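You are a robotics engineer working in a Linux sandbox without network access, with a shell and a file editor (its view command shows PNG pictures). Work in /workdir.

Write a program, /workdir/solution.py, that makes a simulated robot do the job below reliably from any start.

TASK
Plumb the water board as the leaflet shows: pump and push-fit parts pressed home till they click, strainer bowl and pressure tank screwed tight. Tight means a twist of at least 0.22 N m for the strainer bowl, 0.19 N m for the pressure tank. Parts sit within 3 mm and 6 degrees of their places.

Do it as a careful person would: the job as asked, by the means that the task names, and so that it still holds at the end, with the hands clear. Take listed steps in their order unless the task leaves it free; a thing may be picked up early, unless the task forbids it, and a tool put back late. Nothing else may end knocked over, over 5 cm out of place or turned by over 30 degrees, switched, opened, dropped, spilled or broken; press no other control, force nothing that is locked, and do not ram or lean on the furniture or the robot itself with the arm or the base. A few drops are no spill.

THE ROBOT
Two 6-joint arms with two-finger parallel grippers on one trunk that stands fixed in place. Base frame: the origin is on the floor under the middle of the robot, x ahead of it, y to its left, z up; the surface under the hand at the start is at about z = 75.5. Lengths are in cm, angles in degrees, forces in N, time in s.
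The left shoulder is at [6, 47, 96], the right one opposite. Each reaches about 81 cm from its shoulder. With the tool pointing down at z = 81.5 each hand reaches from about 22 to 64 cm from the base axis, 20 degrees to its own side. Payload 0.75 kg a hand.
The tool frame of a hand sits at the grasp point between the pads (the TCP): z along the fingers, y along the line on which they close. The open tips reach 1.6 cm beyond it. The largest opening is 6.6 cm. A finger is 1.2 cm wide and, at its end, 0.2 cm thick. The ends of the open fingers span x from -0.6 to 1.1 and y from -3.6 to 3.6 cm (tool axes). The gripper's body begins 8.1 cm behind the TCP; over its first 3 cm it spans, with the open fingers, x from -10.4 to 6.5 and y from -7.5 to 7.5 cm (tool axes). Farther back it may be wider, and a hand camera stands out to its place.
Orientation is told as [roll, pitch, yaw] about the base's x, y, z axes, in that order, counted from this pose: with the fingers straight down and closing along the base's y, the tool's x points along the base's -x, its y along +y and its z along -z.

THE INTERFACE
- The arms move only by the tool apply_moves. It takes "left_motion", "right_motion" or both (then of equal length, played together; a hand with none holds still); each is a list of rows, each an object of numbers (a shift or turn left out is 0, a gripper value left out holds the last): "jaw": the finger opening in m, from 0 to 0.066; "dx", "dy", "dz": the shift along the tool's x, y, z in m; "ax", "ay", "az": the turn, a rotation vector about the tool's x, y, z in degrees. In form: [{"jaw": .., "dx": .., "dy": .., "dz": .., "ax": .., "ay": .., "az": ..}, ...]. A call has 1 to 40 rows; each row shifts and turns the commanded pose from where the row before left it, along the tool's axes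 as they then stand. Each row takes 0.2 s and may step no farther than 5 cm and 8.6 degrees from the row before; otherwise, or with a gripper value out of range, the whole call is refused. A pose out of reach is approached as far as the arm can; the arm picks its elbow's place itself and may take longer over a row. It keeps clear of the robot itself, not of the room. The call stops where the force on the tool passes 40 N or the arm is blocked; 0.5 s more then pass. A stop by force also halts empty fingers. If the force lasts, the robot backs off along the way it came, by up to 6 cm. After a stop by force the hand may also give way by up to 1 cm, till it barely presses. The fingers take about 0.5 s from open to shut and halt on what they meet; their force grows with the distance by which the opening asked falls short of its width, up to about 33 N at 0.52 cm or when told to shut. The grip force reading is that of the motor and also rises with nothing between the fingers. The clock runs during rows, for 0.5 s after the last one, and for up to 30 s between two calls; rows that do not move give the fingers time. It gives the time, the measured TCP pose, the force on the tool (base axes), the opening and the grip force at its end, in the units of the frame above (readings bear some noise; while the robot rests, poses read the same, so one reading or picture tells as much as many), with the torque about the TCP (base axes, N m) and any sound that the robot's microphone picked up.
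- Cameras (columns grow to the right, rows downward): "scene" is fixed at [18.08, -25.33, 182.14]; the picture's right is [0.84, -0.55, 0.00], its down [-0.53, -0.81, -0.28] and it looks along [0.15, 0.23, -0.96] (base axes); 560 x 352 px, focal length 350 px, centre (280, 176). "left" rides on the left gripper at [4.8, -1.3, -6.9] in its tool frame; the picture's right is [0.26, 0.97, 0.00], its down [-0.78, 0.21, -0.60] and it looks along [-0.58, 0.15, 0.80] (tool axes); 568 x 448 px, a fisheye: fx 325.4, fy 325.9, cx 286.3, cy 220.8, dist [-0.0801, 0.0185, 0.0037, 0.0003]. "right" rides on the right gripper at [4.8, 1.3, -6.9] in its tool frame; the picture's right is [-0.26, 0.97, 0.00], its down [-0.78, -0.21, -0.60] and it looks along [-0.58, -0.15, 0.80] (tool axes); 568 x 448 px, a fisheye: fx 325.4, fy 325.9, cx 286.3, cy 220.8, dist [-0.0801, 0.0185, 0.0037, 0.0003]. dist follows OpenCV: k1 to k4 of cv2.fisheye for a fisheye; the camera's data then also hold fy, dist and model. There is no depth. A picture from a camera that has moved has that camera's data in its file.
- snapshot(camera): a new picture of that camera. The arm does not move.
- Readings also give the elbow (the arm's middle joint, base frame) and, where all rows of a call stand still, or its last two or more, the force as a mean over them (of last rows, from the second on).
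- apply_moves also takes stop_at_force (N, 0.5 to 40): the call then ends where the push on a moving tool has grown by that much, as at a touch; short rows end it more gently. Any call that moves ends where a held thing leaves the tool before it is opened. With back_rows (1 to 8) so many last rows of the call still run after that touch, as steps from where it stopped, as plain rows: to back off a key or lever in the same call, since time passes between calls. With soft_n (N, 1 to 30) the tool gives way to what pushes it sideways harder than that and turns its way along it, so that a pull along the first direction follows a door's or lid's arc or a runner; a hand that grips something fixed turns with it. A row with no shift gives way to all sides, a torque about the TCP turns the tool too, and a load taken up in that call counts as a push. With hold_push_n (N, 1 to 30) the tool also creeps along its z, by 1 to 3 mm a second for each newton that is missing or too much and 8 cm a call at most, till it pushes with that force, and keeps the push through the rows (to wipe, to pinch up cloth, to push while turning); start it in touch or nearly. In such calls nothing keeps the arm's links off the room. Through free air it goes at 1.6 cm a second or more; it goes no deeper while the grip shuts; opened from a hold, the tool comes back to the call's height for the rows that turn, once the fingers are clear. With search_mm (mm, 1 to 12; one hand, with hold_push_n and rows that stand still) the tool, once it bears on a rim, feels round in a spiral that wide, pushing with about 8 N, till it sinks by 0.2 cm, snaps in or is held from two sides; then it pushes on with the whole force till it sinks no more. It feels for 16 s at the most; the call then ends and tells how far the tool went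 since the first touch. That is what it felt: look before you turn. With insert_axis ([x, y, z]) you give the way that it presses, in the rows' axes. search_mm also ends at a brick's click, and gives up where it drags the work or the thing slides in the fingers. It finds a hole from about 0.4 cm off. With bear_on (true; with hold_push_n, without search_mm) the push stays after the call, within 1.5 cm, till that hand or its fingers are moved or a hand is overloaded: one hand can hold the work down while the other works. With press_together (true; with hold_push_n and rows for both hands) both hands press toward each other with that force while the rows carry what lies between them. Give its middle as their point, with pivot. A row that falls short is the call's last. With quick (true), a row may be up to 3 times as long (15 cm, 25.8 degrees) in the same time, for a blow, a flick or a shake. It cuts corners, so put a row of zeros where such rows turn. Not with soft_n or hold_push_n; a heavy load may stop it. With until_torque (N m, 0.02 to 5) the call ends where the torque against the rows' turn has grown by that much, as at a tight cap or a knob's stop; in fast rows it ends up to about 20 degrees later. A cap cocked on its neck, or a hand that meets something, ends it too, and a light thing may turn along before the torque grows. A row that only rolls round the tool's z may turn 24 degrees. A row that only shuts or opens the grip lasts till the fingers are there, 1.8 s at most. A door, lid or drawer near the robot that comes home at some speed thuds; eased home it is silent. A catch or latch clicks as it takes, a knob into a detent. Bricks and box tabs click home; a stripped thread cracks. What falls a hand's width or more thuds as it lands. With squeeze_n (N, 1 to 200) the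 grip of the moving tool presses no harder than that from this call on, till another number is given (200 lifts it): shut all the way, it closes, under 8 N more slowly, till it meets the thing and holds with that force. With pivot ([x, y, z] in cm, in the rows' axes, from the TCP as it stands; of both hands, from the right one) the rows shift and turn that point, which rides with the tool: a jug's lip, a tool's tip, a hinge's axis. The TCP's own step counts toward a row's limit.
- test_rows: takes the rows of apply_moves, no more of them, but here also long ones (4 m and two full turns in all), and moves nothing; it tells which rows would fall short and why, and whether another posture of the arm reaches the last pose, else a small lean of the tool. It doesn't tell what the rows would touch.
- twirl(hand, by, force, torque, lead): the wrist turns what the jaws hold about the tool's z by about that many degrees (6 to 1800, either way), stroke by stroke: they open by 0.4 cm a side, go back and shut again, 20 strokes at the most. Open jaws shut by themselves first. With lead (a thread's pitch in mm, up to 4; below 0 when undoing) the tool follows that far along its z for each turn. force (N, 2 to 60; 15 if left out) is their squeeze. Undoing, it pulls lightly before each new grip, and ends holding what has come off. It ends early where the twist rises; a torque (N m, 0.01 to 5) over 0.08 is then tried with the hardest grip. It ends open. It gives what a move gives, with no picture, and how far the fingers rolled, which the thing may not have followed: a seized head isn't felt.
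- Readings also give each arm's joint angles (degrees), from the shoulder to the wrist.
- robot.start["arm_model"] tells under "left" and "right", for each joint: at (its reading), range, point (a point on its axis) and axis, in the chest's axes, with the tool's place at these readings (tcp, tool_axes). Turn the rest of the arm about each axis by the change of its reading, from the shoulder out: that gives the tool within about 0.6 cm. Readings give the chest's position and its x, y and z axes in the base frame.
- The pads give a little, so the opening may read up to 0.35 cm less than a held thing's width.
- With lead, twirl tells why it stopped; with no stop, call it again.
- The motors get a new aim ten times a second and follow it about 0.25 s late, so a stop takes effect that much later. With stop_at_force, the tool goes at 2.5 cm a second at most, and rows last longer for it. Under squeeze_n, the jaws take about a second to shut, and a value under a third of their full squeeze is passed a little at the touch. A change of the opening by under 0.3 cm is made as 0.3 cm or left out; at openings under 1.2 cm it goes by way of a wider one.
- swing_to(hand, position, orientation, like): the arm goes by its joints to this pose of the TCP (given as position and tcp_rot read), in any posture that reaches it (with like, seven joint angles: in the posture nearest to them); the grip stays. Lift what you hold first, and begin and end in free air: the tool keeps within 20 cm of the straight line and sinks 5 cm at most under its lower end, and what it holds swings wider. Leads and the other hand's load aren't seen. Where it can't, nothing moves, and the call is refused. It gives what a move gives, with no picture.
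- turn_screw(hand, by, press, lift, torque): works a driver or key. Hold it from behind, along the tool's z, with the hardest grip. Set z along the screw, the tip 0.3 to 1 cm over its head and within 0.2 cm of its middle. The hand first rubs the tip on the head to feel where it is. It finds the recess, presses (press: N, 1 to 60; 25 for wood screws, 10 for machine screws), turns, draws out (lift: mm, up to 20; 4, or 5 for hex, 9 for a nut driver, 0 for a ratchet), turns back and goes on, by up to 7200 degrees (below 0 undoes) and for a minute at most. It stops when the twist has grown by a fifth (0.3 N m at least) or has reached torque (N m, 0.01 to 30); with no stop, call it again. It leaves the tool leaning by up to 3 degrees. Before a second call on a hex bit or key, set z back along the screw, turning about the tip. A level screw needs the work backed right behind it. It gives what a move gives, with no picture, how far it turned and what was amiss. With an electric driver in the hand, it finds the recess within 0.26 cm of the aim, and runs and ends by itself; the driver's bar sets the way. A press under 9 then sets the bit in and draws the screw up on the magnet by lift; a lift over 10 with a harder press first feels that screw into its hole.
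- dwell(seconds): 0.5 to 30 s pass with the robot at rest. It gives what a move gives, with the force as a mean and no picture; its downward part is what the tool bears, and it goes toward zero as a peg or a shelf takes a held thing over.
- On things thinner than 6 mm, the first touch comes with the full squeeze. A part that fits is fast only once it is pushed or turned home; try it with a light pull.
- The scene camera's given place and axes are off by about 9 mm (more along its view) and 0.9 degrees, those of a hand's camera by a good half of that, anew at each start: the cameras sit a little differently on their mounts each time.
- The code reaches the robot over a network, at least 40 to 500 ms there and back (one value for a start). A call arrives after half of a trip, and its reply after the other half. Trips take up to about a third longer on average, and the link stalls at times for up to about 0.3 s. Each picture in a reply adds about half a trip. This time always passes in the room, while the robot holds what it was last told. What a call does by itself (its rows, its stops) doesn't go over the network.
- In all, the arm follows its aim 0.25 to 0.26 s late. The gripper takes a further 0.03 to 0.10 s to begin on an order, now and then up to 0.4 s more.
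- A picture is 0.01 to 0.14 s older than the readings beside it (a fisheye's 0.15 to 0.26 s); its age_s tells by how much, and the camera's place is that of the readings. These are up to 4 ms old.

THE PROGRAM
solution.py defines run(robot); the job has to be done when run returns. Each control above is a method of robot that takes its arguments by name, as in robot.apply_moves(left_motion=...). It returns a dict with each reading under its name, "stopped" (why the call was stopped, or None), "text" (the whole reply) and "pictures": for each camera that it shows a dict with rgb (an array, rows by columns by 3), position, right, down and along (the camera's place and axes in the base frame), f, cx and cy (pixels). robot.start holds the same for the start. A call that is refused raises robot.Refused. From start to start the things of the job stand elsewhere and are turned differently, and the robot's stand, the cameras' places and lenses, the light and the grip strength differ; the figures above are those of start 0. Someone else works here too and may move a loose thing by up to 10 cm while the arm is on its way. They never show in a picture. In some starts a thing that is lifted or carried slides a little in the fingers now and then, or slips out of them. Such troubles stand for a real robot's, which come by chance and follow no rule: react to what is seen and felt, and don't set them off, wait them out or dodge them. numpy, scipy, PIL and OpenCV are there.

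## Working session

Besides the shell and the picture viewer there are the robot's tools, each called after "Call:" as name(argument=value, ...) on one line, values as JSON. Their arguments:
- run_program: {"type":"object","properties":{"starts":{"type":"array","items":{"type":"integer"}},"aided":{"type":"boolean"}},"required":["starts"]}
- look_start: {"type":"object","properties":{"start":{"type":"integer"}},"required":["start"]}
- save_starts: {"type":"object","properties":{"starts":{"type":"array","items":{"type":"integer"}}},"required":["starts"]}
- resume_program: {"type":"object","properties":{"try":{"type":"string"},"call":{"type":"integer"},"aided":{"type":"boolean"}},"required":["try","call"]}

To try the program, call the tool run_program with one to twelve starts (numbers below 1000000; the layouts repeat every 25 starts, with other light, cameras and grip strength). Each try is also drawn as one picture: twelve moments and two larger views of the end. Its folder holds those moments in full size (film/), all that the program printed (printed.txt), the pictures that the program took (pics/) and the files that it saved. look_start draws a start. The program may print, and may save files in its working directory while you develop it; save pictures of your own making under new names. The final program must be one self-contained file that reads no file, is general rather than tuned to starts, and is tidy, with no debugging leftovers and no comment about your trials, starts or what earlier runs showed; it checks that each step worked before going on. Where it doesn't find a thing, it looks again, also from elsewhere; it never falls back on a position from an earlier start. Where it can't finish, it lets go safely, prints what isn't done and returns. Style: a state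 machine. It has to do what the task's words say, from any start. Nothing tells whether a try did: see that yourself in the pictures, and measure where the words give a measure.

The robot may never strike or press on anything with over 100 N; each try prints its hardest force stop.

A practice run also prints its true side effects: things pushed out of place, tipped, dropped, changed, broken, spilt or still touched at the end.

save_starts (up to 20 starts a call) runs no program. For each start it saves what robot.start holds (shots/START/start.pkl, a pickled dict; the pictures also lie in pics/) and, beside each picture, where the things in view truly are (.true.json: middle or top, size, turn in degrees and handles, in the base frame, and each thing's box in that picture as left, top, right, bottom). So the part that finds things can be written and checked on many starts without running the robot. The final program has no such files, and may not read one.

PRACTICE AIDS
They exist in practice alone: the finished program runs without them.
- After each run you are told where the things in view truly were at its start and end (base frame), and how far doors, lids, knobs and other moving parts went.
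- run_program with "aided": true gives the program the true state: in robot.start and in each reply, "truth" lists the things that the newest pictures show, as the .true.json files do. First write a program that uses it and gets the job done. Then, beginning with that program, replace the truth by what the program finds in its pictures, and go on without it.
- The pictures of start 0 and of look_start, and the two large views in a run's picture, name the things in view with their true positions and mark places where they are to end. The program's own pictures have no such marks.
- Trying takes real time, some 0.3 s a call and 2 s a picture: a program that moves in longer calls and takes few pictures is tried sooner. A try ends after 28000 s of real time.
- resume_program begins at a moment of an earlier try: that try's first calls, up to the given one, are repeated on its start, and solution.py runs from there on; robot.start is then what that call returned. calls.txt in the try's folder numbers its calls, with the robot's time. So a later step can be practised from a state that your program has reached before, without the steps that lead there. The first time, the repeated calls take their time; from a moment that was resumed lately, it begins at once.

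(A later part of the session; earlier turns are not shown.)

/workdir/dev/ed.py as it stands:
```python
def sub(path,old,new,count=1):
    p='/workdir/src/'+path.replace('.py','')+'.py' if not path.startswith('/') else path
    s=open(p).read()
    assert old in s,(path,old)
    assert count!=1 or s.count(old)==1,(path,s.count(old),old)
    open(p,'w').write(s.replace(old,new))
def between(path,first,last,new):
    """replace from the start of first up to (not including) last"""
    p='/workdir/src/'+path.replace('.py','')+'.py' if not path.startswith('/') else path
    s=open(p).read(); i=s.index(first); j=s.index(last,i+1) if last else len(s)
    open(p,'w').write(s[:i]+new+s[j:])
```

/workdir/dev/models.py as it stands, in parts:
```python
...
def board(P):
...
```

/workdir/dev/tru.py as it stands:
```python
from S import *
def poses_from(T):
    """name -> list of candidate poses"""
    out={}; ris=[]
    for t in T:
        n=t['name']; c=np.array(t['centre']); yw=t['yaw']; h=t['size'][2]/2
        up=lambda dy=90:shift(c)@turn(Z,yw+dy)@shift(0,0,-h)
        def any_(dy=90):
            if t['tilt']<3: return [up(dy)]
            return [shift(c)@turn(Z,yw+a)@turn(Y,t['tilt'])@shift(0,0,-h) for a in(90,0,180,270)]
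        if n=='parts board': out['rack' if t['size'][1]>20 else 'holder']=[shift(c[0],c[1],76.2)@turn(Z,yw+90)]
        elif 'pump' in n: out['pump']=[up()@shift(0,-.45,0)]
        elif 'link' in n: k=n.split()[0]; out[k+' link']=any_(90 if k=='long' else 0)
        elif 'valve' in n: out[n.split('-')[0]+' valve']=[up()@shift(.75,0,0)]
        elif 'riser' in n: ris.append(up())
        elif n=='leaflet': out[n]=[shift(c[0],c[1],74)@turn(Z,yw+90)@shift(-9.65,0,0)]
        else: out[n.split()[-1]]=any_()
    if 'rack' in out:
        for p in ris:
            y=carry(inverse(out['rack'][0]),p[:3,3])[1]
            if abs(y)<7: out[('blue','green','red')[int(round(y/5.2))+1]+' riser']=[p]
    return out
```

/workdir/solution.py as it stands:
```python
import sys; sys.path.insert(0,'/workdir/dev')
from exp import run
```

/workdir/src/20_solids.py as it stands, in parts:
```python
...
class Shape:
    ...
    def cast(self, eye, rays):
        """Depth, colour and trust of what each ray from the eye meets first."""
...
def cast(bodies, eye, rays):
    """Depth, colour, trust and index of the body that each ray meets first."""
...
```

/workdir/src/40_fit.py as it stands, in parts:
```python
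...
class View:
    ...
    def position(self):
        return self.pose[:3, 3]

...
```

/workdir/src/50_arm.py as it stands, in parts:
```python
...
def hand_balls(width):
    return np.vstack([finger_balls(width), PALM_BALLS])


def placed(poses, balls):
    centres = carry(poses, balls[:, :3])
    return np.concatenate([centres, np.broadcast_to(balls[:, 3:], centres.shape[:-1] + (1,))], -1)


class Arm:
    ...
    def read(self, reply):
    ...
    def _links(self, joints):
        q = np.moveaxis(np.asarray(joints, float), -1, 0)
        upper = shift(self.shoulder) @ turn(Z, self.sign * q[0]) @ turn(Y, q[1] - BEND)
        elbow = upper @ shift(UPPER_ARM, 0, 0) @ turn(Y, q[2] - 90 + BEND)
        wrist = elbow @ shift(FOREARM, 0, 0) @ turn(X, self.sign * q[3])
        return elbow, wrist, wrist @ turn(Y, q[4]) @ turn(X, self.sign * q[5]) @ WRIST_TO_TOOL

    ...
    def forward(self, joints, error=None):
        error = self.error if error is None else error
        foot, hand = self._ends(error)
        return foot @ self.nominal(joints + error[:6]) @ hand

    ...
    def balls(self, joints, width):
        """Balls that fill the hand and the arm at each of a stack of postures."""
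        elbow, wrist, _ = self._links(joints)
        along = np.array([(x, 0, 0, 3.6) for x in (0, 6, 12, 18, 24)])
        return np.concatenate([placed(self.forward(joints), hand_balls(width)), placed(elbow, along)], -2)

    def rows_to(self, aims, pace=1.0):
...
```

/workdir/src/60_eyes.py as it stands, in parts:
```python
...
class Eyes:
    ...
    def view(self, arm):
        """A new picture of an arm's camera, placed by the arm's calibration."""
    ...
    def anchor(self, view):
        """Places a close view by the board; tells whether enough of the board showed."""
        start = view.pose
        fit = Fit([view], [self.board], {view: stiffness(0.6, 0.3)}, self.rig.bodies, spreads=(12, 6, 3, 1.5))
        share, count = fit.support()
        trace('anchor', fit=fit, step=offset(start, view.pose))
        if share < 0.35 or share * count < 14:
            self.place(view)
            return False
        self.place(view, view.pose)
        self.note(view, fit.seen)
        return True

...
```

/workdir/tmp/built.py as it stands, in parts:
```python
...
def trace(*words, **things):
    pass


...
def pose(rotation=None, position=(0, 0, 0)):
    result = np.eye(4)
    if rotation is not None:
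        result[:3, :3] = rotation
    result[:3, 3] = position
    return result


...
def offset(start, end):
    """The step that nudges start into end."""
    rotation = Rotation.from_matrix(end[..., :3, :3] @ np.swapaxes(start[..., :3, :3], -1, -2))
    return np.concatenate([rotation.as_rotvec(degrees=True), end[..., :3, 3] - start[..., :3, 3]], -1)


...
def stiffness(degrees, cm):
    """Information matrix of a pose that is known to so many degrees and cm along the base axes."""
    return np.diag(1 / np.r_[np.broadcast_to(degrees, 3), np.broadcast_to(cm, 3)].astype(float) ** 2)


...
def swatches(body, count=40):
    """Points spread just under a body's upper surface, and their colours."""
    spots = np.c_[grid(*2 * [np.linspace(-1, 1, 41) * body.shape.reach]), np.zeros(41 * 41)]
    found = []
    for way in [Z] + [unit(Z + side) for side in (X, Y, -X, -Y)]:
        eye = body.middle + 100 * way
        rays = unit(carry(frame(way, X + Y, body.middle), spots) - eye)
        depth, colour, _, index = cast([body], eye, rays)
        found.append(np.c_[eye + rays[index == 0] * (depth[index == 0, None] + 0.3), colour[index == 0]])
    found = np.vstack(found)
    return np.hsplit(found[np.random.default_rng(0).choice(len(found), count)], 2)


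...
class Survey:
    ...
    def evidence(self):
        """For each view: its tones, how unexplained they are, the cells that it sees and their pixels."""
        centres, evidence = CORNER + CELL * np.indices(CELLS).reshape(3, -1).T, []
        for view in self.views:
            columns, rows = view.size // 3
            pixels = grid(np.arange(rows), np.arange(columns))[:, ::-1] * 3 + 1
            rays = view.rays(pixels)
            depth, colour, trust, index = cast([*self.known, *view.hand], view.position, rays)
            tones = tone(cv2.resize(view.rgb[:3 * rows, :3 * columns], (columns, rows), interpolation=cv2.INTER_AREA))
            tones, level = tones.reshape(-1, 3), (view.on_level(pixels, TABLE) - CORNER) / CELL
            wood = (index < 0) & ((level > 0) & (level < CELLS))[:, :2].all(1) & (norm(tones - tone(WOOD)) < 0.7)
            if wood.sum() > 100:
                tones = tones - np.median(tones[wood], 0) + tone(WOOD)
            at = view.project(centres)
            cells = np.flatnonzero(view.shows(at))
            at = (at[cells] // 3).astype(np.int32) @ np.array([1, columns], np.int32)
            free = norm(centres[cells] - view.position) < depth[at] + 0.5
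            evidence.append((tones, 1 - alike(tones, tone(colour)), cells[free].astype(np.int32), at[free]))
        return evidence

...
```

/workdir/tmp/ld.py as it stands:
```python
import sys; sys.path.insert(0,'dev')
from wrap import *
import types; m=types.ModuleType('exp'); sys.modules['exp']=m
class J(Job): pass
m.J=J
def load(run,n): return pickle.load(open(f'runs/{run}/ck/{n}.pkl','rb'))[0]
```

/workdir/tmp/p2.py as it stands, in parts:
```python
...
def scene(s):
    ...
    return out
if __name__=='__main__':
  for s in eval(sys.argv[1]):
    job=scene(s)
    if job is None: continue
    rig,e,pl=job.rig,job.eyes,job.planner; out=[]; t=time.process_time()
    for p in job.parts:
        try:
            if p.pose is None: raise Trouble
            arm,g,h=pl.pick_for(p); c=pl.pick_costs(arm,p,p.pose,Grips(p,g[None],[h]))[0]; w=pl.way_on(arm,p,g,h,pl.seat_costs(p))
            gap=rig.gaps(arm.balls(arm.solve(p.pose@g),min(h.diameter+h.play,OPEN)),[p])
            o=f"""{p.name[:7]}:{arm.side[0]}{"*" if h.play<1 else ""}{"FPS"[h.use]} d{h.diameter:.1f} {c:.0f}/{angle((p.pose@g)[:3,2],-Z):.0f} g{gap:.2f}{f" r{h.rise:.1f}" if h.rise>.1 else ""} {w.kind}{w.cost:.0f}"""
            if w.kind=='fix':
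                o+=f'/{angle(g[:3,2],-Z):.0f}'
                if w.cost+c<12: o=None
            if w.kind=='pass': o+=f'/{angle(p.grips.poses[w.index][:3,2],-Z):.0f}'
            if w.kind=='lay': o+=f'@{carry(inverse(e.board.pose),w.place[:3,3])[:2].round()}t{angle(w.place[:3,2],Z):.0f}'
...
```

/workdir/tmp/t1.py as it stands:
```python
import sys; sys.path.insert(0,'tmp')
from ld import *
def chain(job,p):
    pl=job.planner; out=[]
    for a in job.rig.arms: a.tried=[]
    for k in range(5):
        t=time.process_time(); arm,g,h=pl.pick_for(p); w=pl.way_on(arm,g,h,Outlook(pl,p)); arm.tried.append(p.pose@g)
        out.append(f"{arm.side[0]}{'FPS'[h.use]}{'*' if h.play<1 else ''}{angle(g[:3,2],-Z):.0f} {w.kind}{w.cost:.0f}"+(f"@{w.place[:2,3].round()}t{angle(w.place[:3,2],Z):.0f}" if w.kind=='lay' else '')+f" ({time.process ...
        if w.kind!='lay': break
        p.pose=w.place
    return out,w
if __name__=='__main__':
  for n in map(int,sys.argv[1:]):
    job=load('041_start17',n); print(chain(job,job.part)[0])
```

```bash
cd /workdir && python3 - <<'EOF'
s=open('tmp/p2.py').read()
i=s.index("if __name__=='__main__':")
s=s[:i]+'''if __name__=='__main__':
  from t1 import chain
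  for s in eval(sys.argv[1]):
    job=scene(s)
    if job is None: continue
    out=[]; t=time.process_time()
    for p in job.parts:
        try:
            if p.pose is None: raise Trouble
            o,w=chain(job,p)
            if len(o)>1 or w.kind!='fix' or w.cost>10 or '*' in o[0]: out.append(p.name[:7]+':'+' > '.join(x.replace(' (0s)','').replace(' (1s)','') for x in o))
        except Trouble as x: out.append(f'{p.name} FAIL')
        p.pose=job.board.pose@p.seat
    print(s,job.board.position[:2].round(),'t%.0f'%(time.process_time()-t),' | '.join(out).replace('. ',' ').replace('.]',']'),flush=True)
'''
open('tmp/p2.py','w').write(s)
EOF
(timeout 570 python3 tmp/p2.py 'range(0,12)' > tmp/pa.txt 2>&1 &) ; timeout 570 python3 tmp/p2.py 'range(12,25)' > tmp/pb.txt 2>&1; sleep 5; cat tmp/pa.txt tmp/pb.txt | cut -c1-420
```

```text
0 [43. -0.] t26 tank:rF110 lay26@[ 52 -48]t90 (6s) > rF30 fix9 | stop:lP90 pass16 (5s)
1 [53.  0.] t19 stop:lF*61 lay19@[42 -4]t0 (7s) > rF20 fix3 | gauge:lF50 lay26@[42 -9]t0 > rF50 fix9
2 [53. -5.] t25 short l:rS*62 lay19@[ 42 -46]t0 (10s) > rF36 fix3 | stop:lP100 pass16 (3s) | gauge:lF10 lay33@[49  4]t0 (3s) > rF30 fix8
3 [ 48. -15.] t18 screen:lF*41 fix3 (4s) | long li:rP100 pass15 | tank:rF120 lay25@[ 45 -60]t90 (3s) > rF30 fix8 | stop:lP90 pass16 | green r:lF50 fix10
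4 [48.  1.] t50 short l:rP130 pass15 (13s) | long li:rP*66 pass14 (15s) | stop:lP*90 pass17 (11s)
5 [ 48. -14.] t37 screen:lF*30 fix2 (6s) | long li:rP90 pass15 | tank:rF*102 lay25@[ 48 -58]t90 (17s) > rF30 fix8 | gauge:lF40 lay19@[49 -3]t0 (2s) > rF20 fix3 | green r:lF50 fix12
6 [43. 10.] t31 stop:lS*88 lay24@[32  5]t90 (14s) > rF40 fix5
7 [54.  9.] t26 short l:rP40 pass15 | tank:rF*144 lay32@[ 42 -38]t90 (10s) > rF50 fix16 | stop:lP90 pass18 (3s)
8 [48. -0.] t31 tank:rF*112 lay23@[ 39 -37]t90 (13s) > rF40 fix7 | stop:lP90 pass16 (5s)
9 [49.  0.] t42 long li:rP*73 pass14 (16s) | tank:rF*104 lay24@[ 48 -48]t90 (11s) > rF40 fix8 | stop:lP100 pass16 (4s)
10 [48.  5.] t19 tank:rF130 lay25@[ 47 -40]t90 (4s) > rF40 fix8 | stop:lP90 pass16 (2s)
11 [53. -0.] t23 short l:rS*118 lay36@[ 47 -52]t90 (10s) > rP90 pass16 | stop:lP130 pass16 (2s)
12 [43.  0.] t36 short l:rP*69 pass14 (17s) | stop:lP80 pass16 (4s)
13 [48.  5.] t33 tank:rF*95 lay24@[ 30 -46]t90 (13s) > rF40 fix9 | stop:lP*83 pass17 (6s)
14 [48.  4.] t40 short l:lP*44 lay17@[38 50]t0 (8s) > lF28 fix2 | tank:rF*100 lay24@[ 47 -43]t90 (12s) > rF40 fix8 | stop:lP*97 pass16 (6s)
15 [48.  0.] t44 short l:rP*60 pass15 (15s) | tank:rF*83 lay22@[ 31 -51]t90 (12s) > rF40 fix7 | stop:lP130 pass16 (4s)
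16 [48. -0.] t42 long li:rP130 pass14 (14s) | tank:rF*113 lay23@[ 39 -58]t90 (13s) > rF40 fix7 | stop:lP90 pass16 (4s)
17 [53. -0.] t39 short l:rP*128 pass17 (10s) | long li:rP90 pass14 | tank:rS*92 lay25@[ 42 -33]t90 (9s) > rF40 fix9 | stop:lP90 pass17 (3s) | gauge:lF10 lay30@[42 -4]t0 (2s) > rF50 fix9
18 [ 48. -16.] t42 short l:rP110 pass24 (2s) | tank:rF*70 fix21 (17s) | stop:lS*95 lay37@[47 38]t90 (5s) > lP90 pass16 (2s) | gauge:lF20 lay21@[47  3]t0 (2s) > rF20 fix3 | green r:lF20 lay18@[47  3]t0 (3s) > rF30 fix2 | green v:lF60 fix10
19 [48.  5.] t25 tank:rF*130 lay24@[ 37 -40]t90 (10s) > rF40 fix9 | stop:lP90 pass16 (2s)
20 [48.  5.] t42 short l:rP*66 pass14 (14s) | tank:rF*95 lay24@[ 30 -47]t90 (13s) > rF40 fix9 | stop:lP90 pass16 (2s)
21 [ 48. -15.] t18 tank:rF50 fix11 | stop:lP80 pass16 (3s) | gauge:lF*59 lay22@[50  1]t0 (4s) > rF20 fix3 | green r:lF60 fix12
22 [49.  5.] t51 short l:rP*124 pass14 (16s) | long li:rP90 pass14 | tank:rF*63 fix20 (13s) | stop:lP*82 pass17 (9s)
23 [54.  0.] t36 short l:rP*55 pass16 (12s) | stop:lS*111 lay24@[43 -7]t90 (11s) > rF40 fix5 | gauge:lF20 lay28@[43 -4]t0 (2s) > rF50 fix10
24 [ 48. -15.] t21 long li:rP90 pass15 | tank:rF100 lay25@[ 41 -75]t90 (3s) > rF30 fix8 | stop:lP90 pass16 (3s) | gauge:rF*32 fix4 (3s) | green r:lF60 fix13
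```

```bash
cd /workdir && cat > dev/build.py <<'EOF'
import glob,sys,os,ast
def text(): return '\n\n'.join(open(f).read().rstrip('\n')+'\n' for f in sorted(glob.glob('/workdir/src/*.py')))
def tidy():
    src='\n\n'.join(open(f).read().rstrip('\n')+'\n' for f in sorted(glob.glob('/workdir/src/*.py')) if '05_trace' not in f)
    lines=src.split('\n'); drop=set()
    for node in ast.walk(ast.parse(src)):
        if isinstance(node,ast.Expr) and isinstance(node.value,ast.Call):
            f=node.value.func
            if isinstance(f,ast.Name) and f.id=='trace' or isinstance(f,ast.Attribute) and f.attr=='show':
                drop|=set(range(node.lineno-1,node.end_lineno))
        if isinstance(node,ast.FunctionDef) and node.name=='show':
            drop|=set(range(node.lineno-1,node.end_lineno+1))
    out='\n'.join(l for k,l in enumerate(lines) if k not in drop)
    tree=ast.parse(out)
    # unused locals
    for fn in ast.walk(tree):
        if isinstance(fn,ast.FunctionDef):
            st={n.id for n in ast.walk(fn) if isinstance(n,ast.Name) and isinstance(n.ctx,ast.Store)}|{a.arg for a in fn.args.args}
            ld={n.id for n in ast.walk(fn) if isinstance(n,ast.Name) and isinstance(n.ctx,ast.Load)}
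            if un:=st-ld-{'_','self'}: print('unused',fn.name,un)
    names={n.id for n in ast.walk(tree) if isinstance(n,ast.Name) and isinstance(n.ctx,ast.Load)}|{n.attr for n in ast.walk(tree) if isinstance(n,ast.Attribute) and isinstance(n.ctx,ast.Load)}
    defs={n.name for n in ast.walk(tree) if isinstance(n,(ast.FunctionDef,ast.ClassDef))}|{n.attr for n in ast.walk(tree) if isinstance(n,ast.Attribute) and isinstance(n.ctx,ast.Store)}|{t.id for n in tree.body if isinstance(n,ast.Assign) for t in ast.walk(n) if isinstance(t,ast.Name)}
    print('never used:',sorted(defs-names-{'run','__init__','__len__'}))
    print(len(out.split('\n')),'lines; longest',max(map(len,out.split('\n'))))
    return out
if __name__=='__main__': open(sys.argv[1] if len(sys.argv)>1 else '/workdir/solution.py','w').write(tidy())
EOF
python3 dev/build.py tmp/sol.py; cat dev/S.py; awk 'length>124' tmp/sol.py | wc -l; cat dev/wrap.py | cut -c1-200
```

```text
unused edges {'eye'}
unused balls {'wrist'}
unused anchor {'start'}
unused evidence {'trust'}
never used: []
2700 lines; longest 131
import os; os.environ['OPENBLAS_NUM_THREADS']='1'
import glob as _g
for _f in sorted(_g.glob('/workdir/src/*.py')): exec(compile(open(_f).read(),_f,'exec'))
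import pickle,json,time,sys
from geo import save,tile,start,truth,calls
np.set_printoptions(precision=2,suppress=True,linewidth=200)
def draw(view,outlines,s=1,crop=None,flip=True,text=None):
    im=cv2.resize(view.rgb,None,fx=s,fy=s,interpolation=cv2.INTER_CUBIC)
    for o in outlines:
        if o.view is not view: continue
        f=getattr(o,'found',np.ones(len(o)))
        for p,k in zip(view.project(o.points()),f):
            cv2.circle(im,tuple(int(v) for v in ((p+.5)*s-.5)*16),16 if s>1.5 else 8,(0,255,0) if k>.5 else (255,0,255),-1,cv2.LINE_AA,4)
    if crop is not None:
        c,r=crop; c=np.clip(c,r,view.size-r); im=im[int((c[1]-r)*s):int((c[1]+r)*s),int((c[0]-r)*s):int((c[0]+r)*s)]
    if flip and view.dist is not None: im=im[::-1,::-1].copy()
    if text is not None: cv2.putText(im,str(text),(4,18),0,.55,(255,255,0),2)
    return im
def render(view,bodies,step=1):
    u,v=np.meshgrid(np.arange(0,view.size[0],step),np.arange(0,view.size[1],step))
    d,c,t,i=cast(bodies+view.hand,view.position,view.rays(np.stack([u,v],-1).reshape(-1,2).astype(float)))
    return c.reshape(u.shape+(3,)).astype(np.uint8)
16
"""dev wrapper: logging, pictures, checkpoints"""
import S
from S import *
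from tru import poses_from
class Rec:
    def __init__(s,robot,n=0):
        s._r=robot; s.start=robot.start; s.Refused=robot.Refused; s.n=n; s.last=robot.start; s.truth=None; s.f=open('moves.txt','w'); s.g=open('aims.txt','w')
    def __getattr__(s,name):
        def f(**kw):
            r=getattr(s._r,name)(**kw); s.n+=1
            if name!='snapshot': s.last=r
            if r.get('truth'): s.truth=r['truth']
            if name=='apply_moves' and JOB[0] is not None:
                h='left' if 'left_motion' in kw else 'right'; a=getattr(JOB[0].rig,h)
                s.g.write(json.dumps([s.n,h,len(kw[h+'_motion']),a.aim.round(3).tolist(),r[h+'_joint angles'],r[h+'_position'],a.load.name if a.load else '',a.aim_known,sys._getframe(2).f_code.co_name
            if name=='apply_moves':
                h='left' if 'left_motion' in kw else 'right'
                s.f.write(f"{s.n} {h} {len(kw.get(h+'_motion',[]))} t{r['time']} {r[h+'_position']} F{r[h+'_contact_force']} T{r[h+'_ft_torque']} w{r[h+'_width']} g{r[h+'_gripper_force']} {r['stopped'
            return r
        return f
LOG=[None]; JOB=[None]; NP=[0]
def fmt(v):
    if isinstance(v,(float,np.floating)): return f'{v:.2f}'
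    if isinstance(v,np.ndarray): return '['+' '.join(f'{x:.2f}' for x in v.ravel())+']'
    return str(v)
def trace(*words,**k):
    job=JOB[0]; fit=k.pop('fit',None)
    if fit is not None:
        sh,c=fit.support(); k=dict(share=sh,n=int(c),**k); NP[0]+=1; k['pic']=NP[0]
        if words[0]=='spot' and job.rig.robot.truth: k['err']=versus(job,fit.things[0])
        vs=list(dict.fromkeys(o.view for o in fit.outlines))
        if vs: os.makedirs('fits',exist_ok=True); cv2.imwrite(f'fits/{NP[0]:03d}.jpg',tile([draw(v,fit.outlines,1.5,text=f'{NP[0]} {v.arm.side} {words[0]} {fit.support(view=v)[0]:.2f}') for v in vs],l
    LOG[0].write(f'{job.rig.robot.n:4d} '+' '.join(map(fmt,words))+' '+' '.join(f'{a}={fmt(b)}' for a,b in k.items())+'\n'); LOG[0].flush()
S.trace=trace
def dump(job,state):
    r=job.rig.robot; job.rig.robot=None
    keep=[(p,p.__dict__.pop('grips',None)) for p in job.parts]
    os.makedirs('ck',exist_ok=True); pickle.dump((job,state),open(f'ck/{r.n}.pkl','wb'))
    job.rig.robot=r
    for p,g in keep:
        if g is not None: p.grips=g
def refresh(job,parts):
    old={p.name:p for p in job.parts}; job.parts=[old[q.name] for q in parts]
    for p,q in zip(job.parts,parts):
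        for a,v in q.__dict__.items():
            if a not in('pose','fitted','leans','entered','setbacks','turned','bar') or not hasattr(p,a): setattr(p,a,v)
    job.__dict__.setdefault('beside',np.zeros(2)); job.__dict__.setdefault('last_seen',None)
    for a in job.rig.arms: a.__dict__.setdefault('tried',[])
    for p in job.parts:
        if 'threaded' in p.__dict__: p.entered=p.__dict__.pop('threaded')
    for b in job.rig.bodies: b.shape.__dict__.setdefault('clear',False)
    job.stands=tuple(b for b in job.rig.bodies if b.name in('rack','holder'))
def begin(robot,cls,ck=None):
    LOG[0]=open('log.txt','w')
    if ck is None: job=cls(Rec(robot)); state='survey'
    else:
        run,n=ck; job,state=pickle.load(open(f'/workdir/runs/{run}/ck/{n}.pkl','rb')); job.__class__=cls; job.rig.robot=Rec(robot,n)
        refresh(job,make_parts())
        job.board.shape=board_shape(); job.__dict__.setdefault('trouble',None)
    JOB[0]=job
    return job,state
def snap(job):
    for p in job.parts:
        if p.pose is None or p.leans: continue
        low=carry(p.pose,p.shape.edges(p.shape.middle+1000*Y)[0])[:,2].min()
        levels=np.array([74,76.2,77.0,74.5,74.4,75.2] if abs(p.pose[2,2])>.9 and ('link' in p.name or 'riser' in p.name or p.name in('ring','tank')) else [74,76.2])
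        if p.name=='ring': levels=np.array([77.0])
        p.pose=shift(0,0,levels[np.abs(levels-low).argmin()]-low)@p.pose
def start_no(): return int(os.getcwd().split('start')[-1])
def quick(robot,cls):
    """skips the survey if an earlier run of this start has one"""
    import glob
    for f in sorted(glob.glob(f'/workdir/runs/*_start{start_no()}/ck/42.pkl'))[::-1]:
        run=f.split('/')[3]
        if int(run[:3])<33 or not os.path.exists(f) or os.path.samefile(f'/workdir/runs/{run}','.'): continue
        job,state=begin(robot,cls,(run,42)); job.rig.robot.n=0
        for arm in job.rig.arms:
            arm.read(robot.start); arm.aim,arm.aim_known=arm.joints+arm.lag(arm.joints),False
        job.rig.robot.n=1000; snap(job); job.rig.bodies[1].shape=wall_shape()
        return job,'choose'
    return begin(robot,cls)
def enter(job,state):
    dump(job,state.__name__); trace('==',state.__name__,job.part and job.part.name,t=float(job.rig.robot.last['time']),cpu=time.process_time(),real=time.strftime('%H:%M:%S'))
def truth_of(job,name):
    return [(t['centre'],t['tilt'],t['yaw']) for t in job.rig.robot.truth or [] if name in t['name']]
def versus(job,part):
    out=[]
    for t in job.rig.robot.truth or []:
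        if part.name.split()[-1] in t['name']:
            c=carry(part.pose,{'pump':(0,.45,0)}.get(part.name,(-.75*('valve' in part.name),0,0))+t['size'][2]/2*Z)
            out.append((norm(c-t['centre']),fmt(c-t['centre'])+f" tilt {angle(part.pose[:3,2],Z):.1f}/{t['tilt']}"))
    return min(out)[1] if out else '-'
```

```bash
cd /workdir && grep -n "def edges" -A3 src/20_solids.py | cut -c1-130; python3 - <<'EOF'
import sys; sys.path.insert(0,'dev')
from ed import *
sub('50_arm','''        elbow, wrist, _ = self._links(joints)
        along = np.array([(x, 0, 0, 3.6) for x in (0, 6, 12, 18, 24)])
        return np.concatenate([placed(self.forward(joints), hand_balls(width)), placed(elbow, along)], -2)
''','''        forearm = placed(self._links(joints)[0], np.array([(x, 0, 0, 3.6) for x in (0, 6, 12, 18, 24)]))
        return np.concatenate([placed(self.forward(joints), hand_balls(width)), forearm], -2)
''')
sub('60_eyes','''        start = view.pose
        fit = Fit([view], [self.board], {view: stiffness(0.6, 0.3)}''','''        fit = Fit([view], [self.board], {view: stiffness(0.6, 0.3)}''')
sub('60_eyes',"trace('anchor', fit=fit, step=offset(start, view.pose))","trace('anchor', fit=fit)")
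sub('62_find','depth, colour, trust, index = cast(','depth, colour, _, index = cast(')
EOF
python3 dev/build.py tmp/sol.py; cat solution.py; cmp dev/exp.py dev/exp_full.py; python3 tmp/t1.py 612
```

```text
19:    def edges(self, eye, spacing):
20-        """Points, tangents and steps along the rims and along the outline seen from the eye."""
21-        u, v = across(self.axis)
22-        found = []
--
65:    def edges(self, eye, spacing):
66-        found = []
67-        for i, j in self.lines:
68-            line = self.corners[j] - self.corners[i]
--
105:    def edges(self, eye):
106-        """Points, tangents, steps and trust of all edges that a fit may use."""
107-        found = [(p, t, np.full(len(p), step), np.full(len(p), s.trust))
108-                 for s in self.solids if s.trust > 0 for p, t, step in s.edges(eye, self.spacing)]
unused edges {'eye'}
never used: []
2698 lines; longest 131
import sys; sys.path.insert(0,'/workdir/dev')
from exp import run
['lF20 lay26@[42. -4.]t0 (2s)', 'rF50 fix9 (0s)']
```

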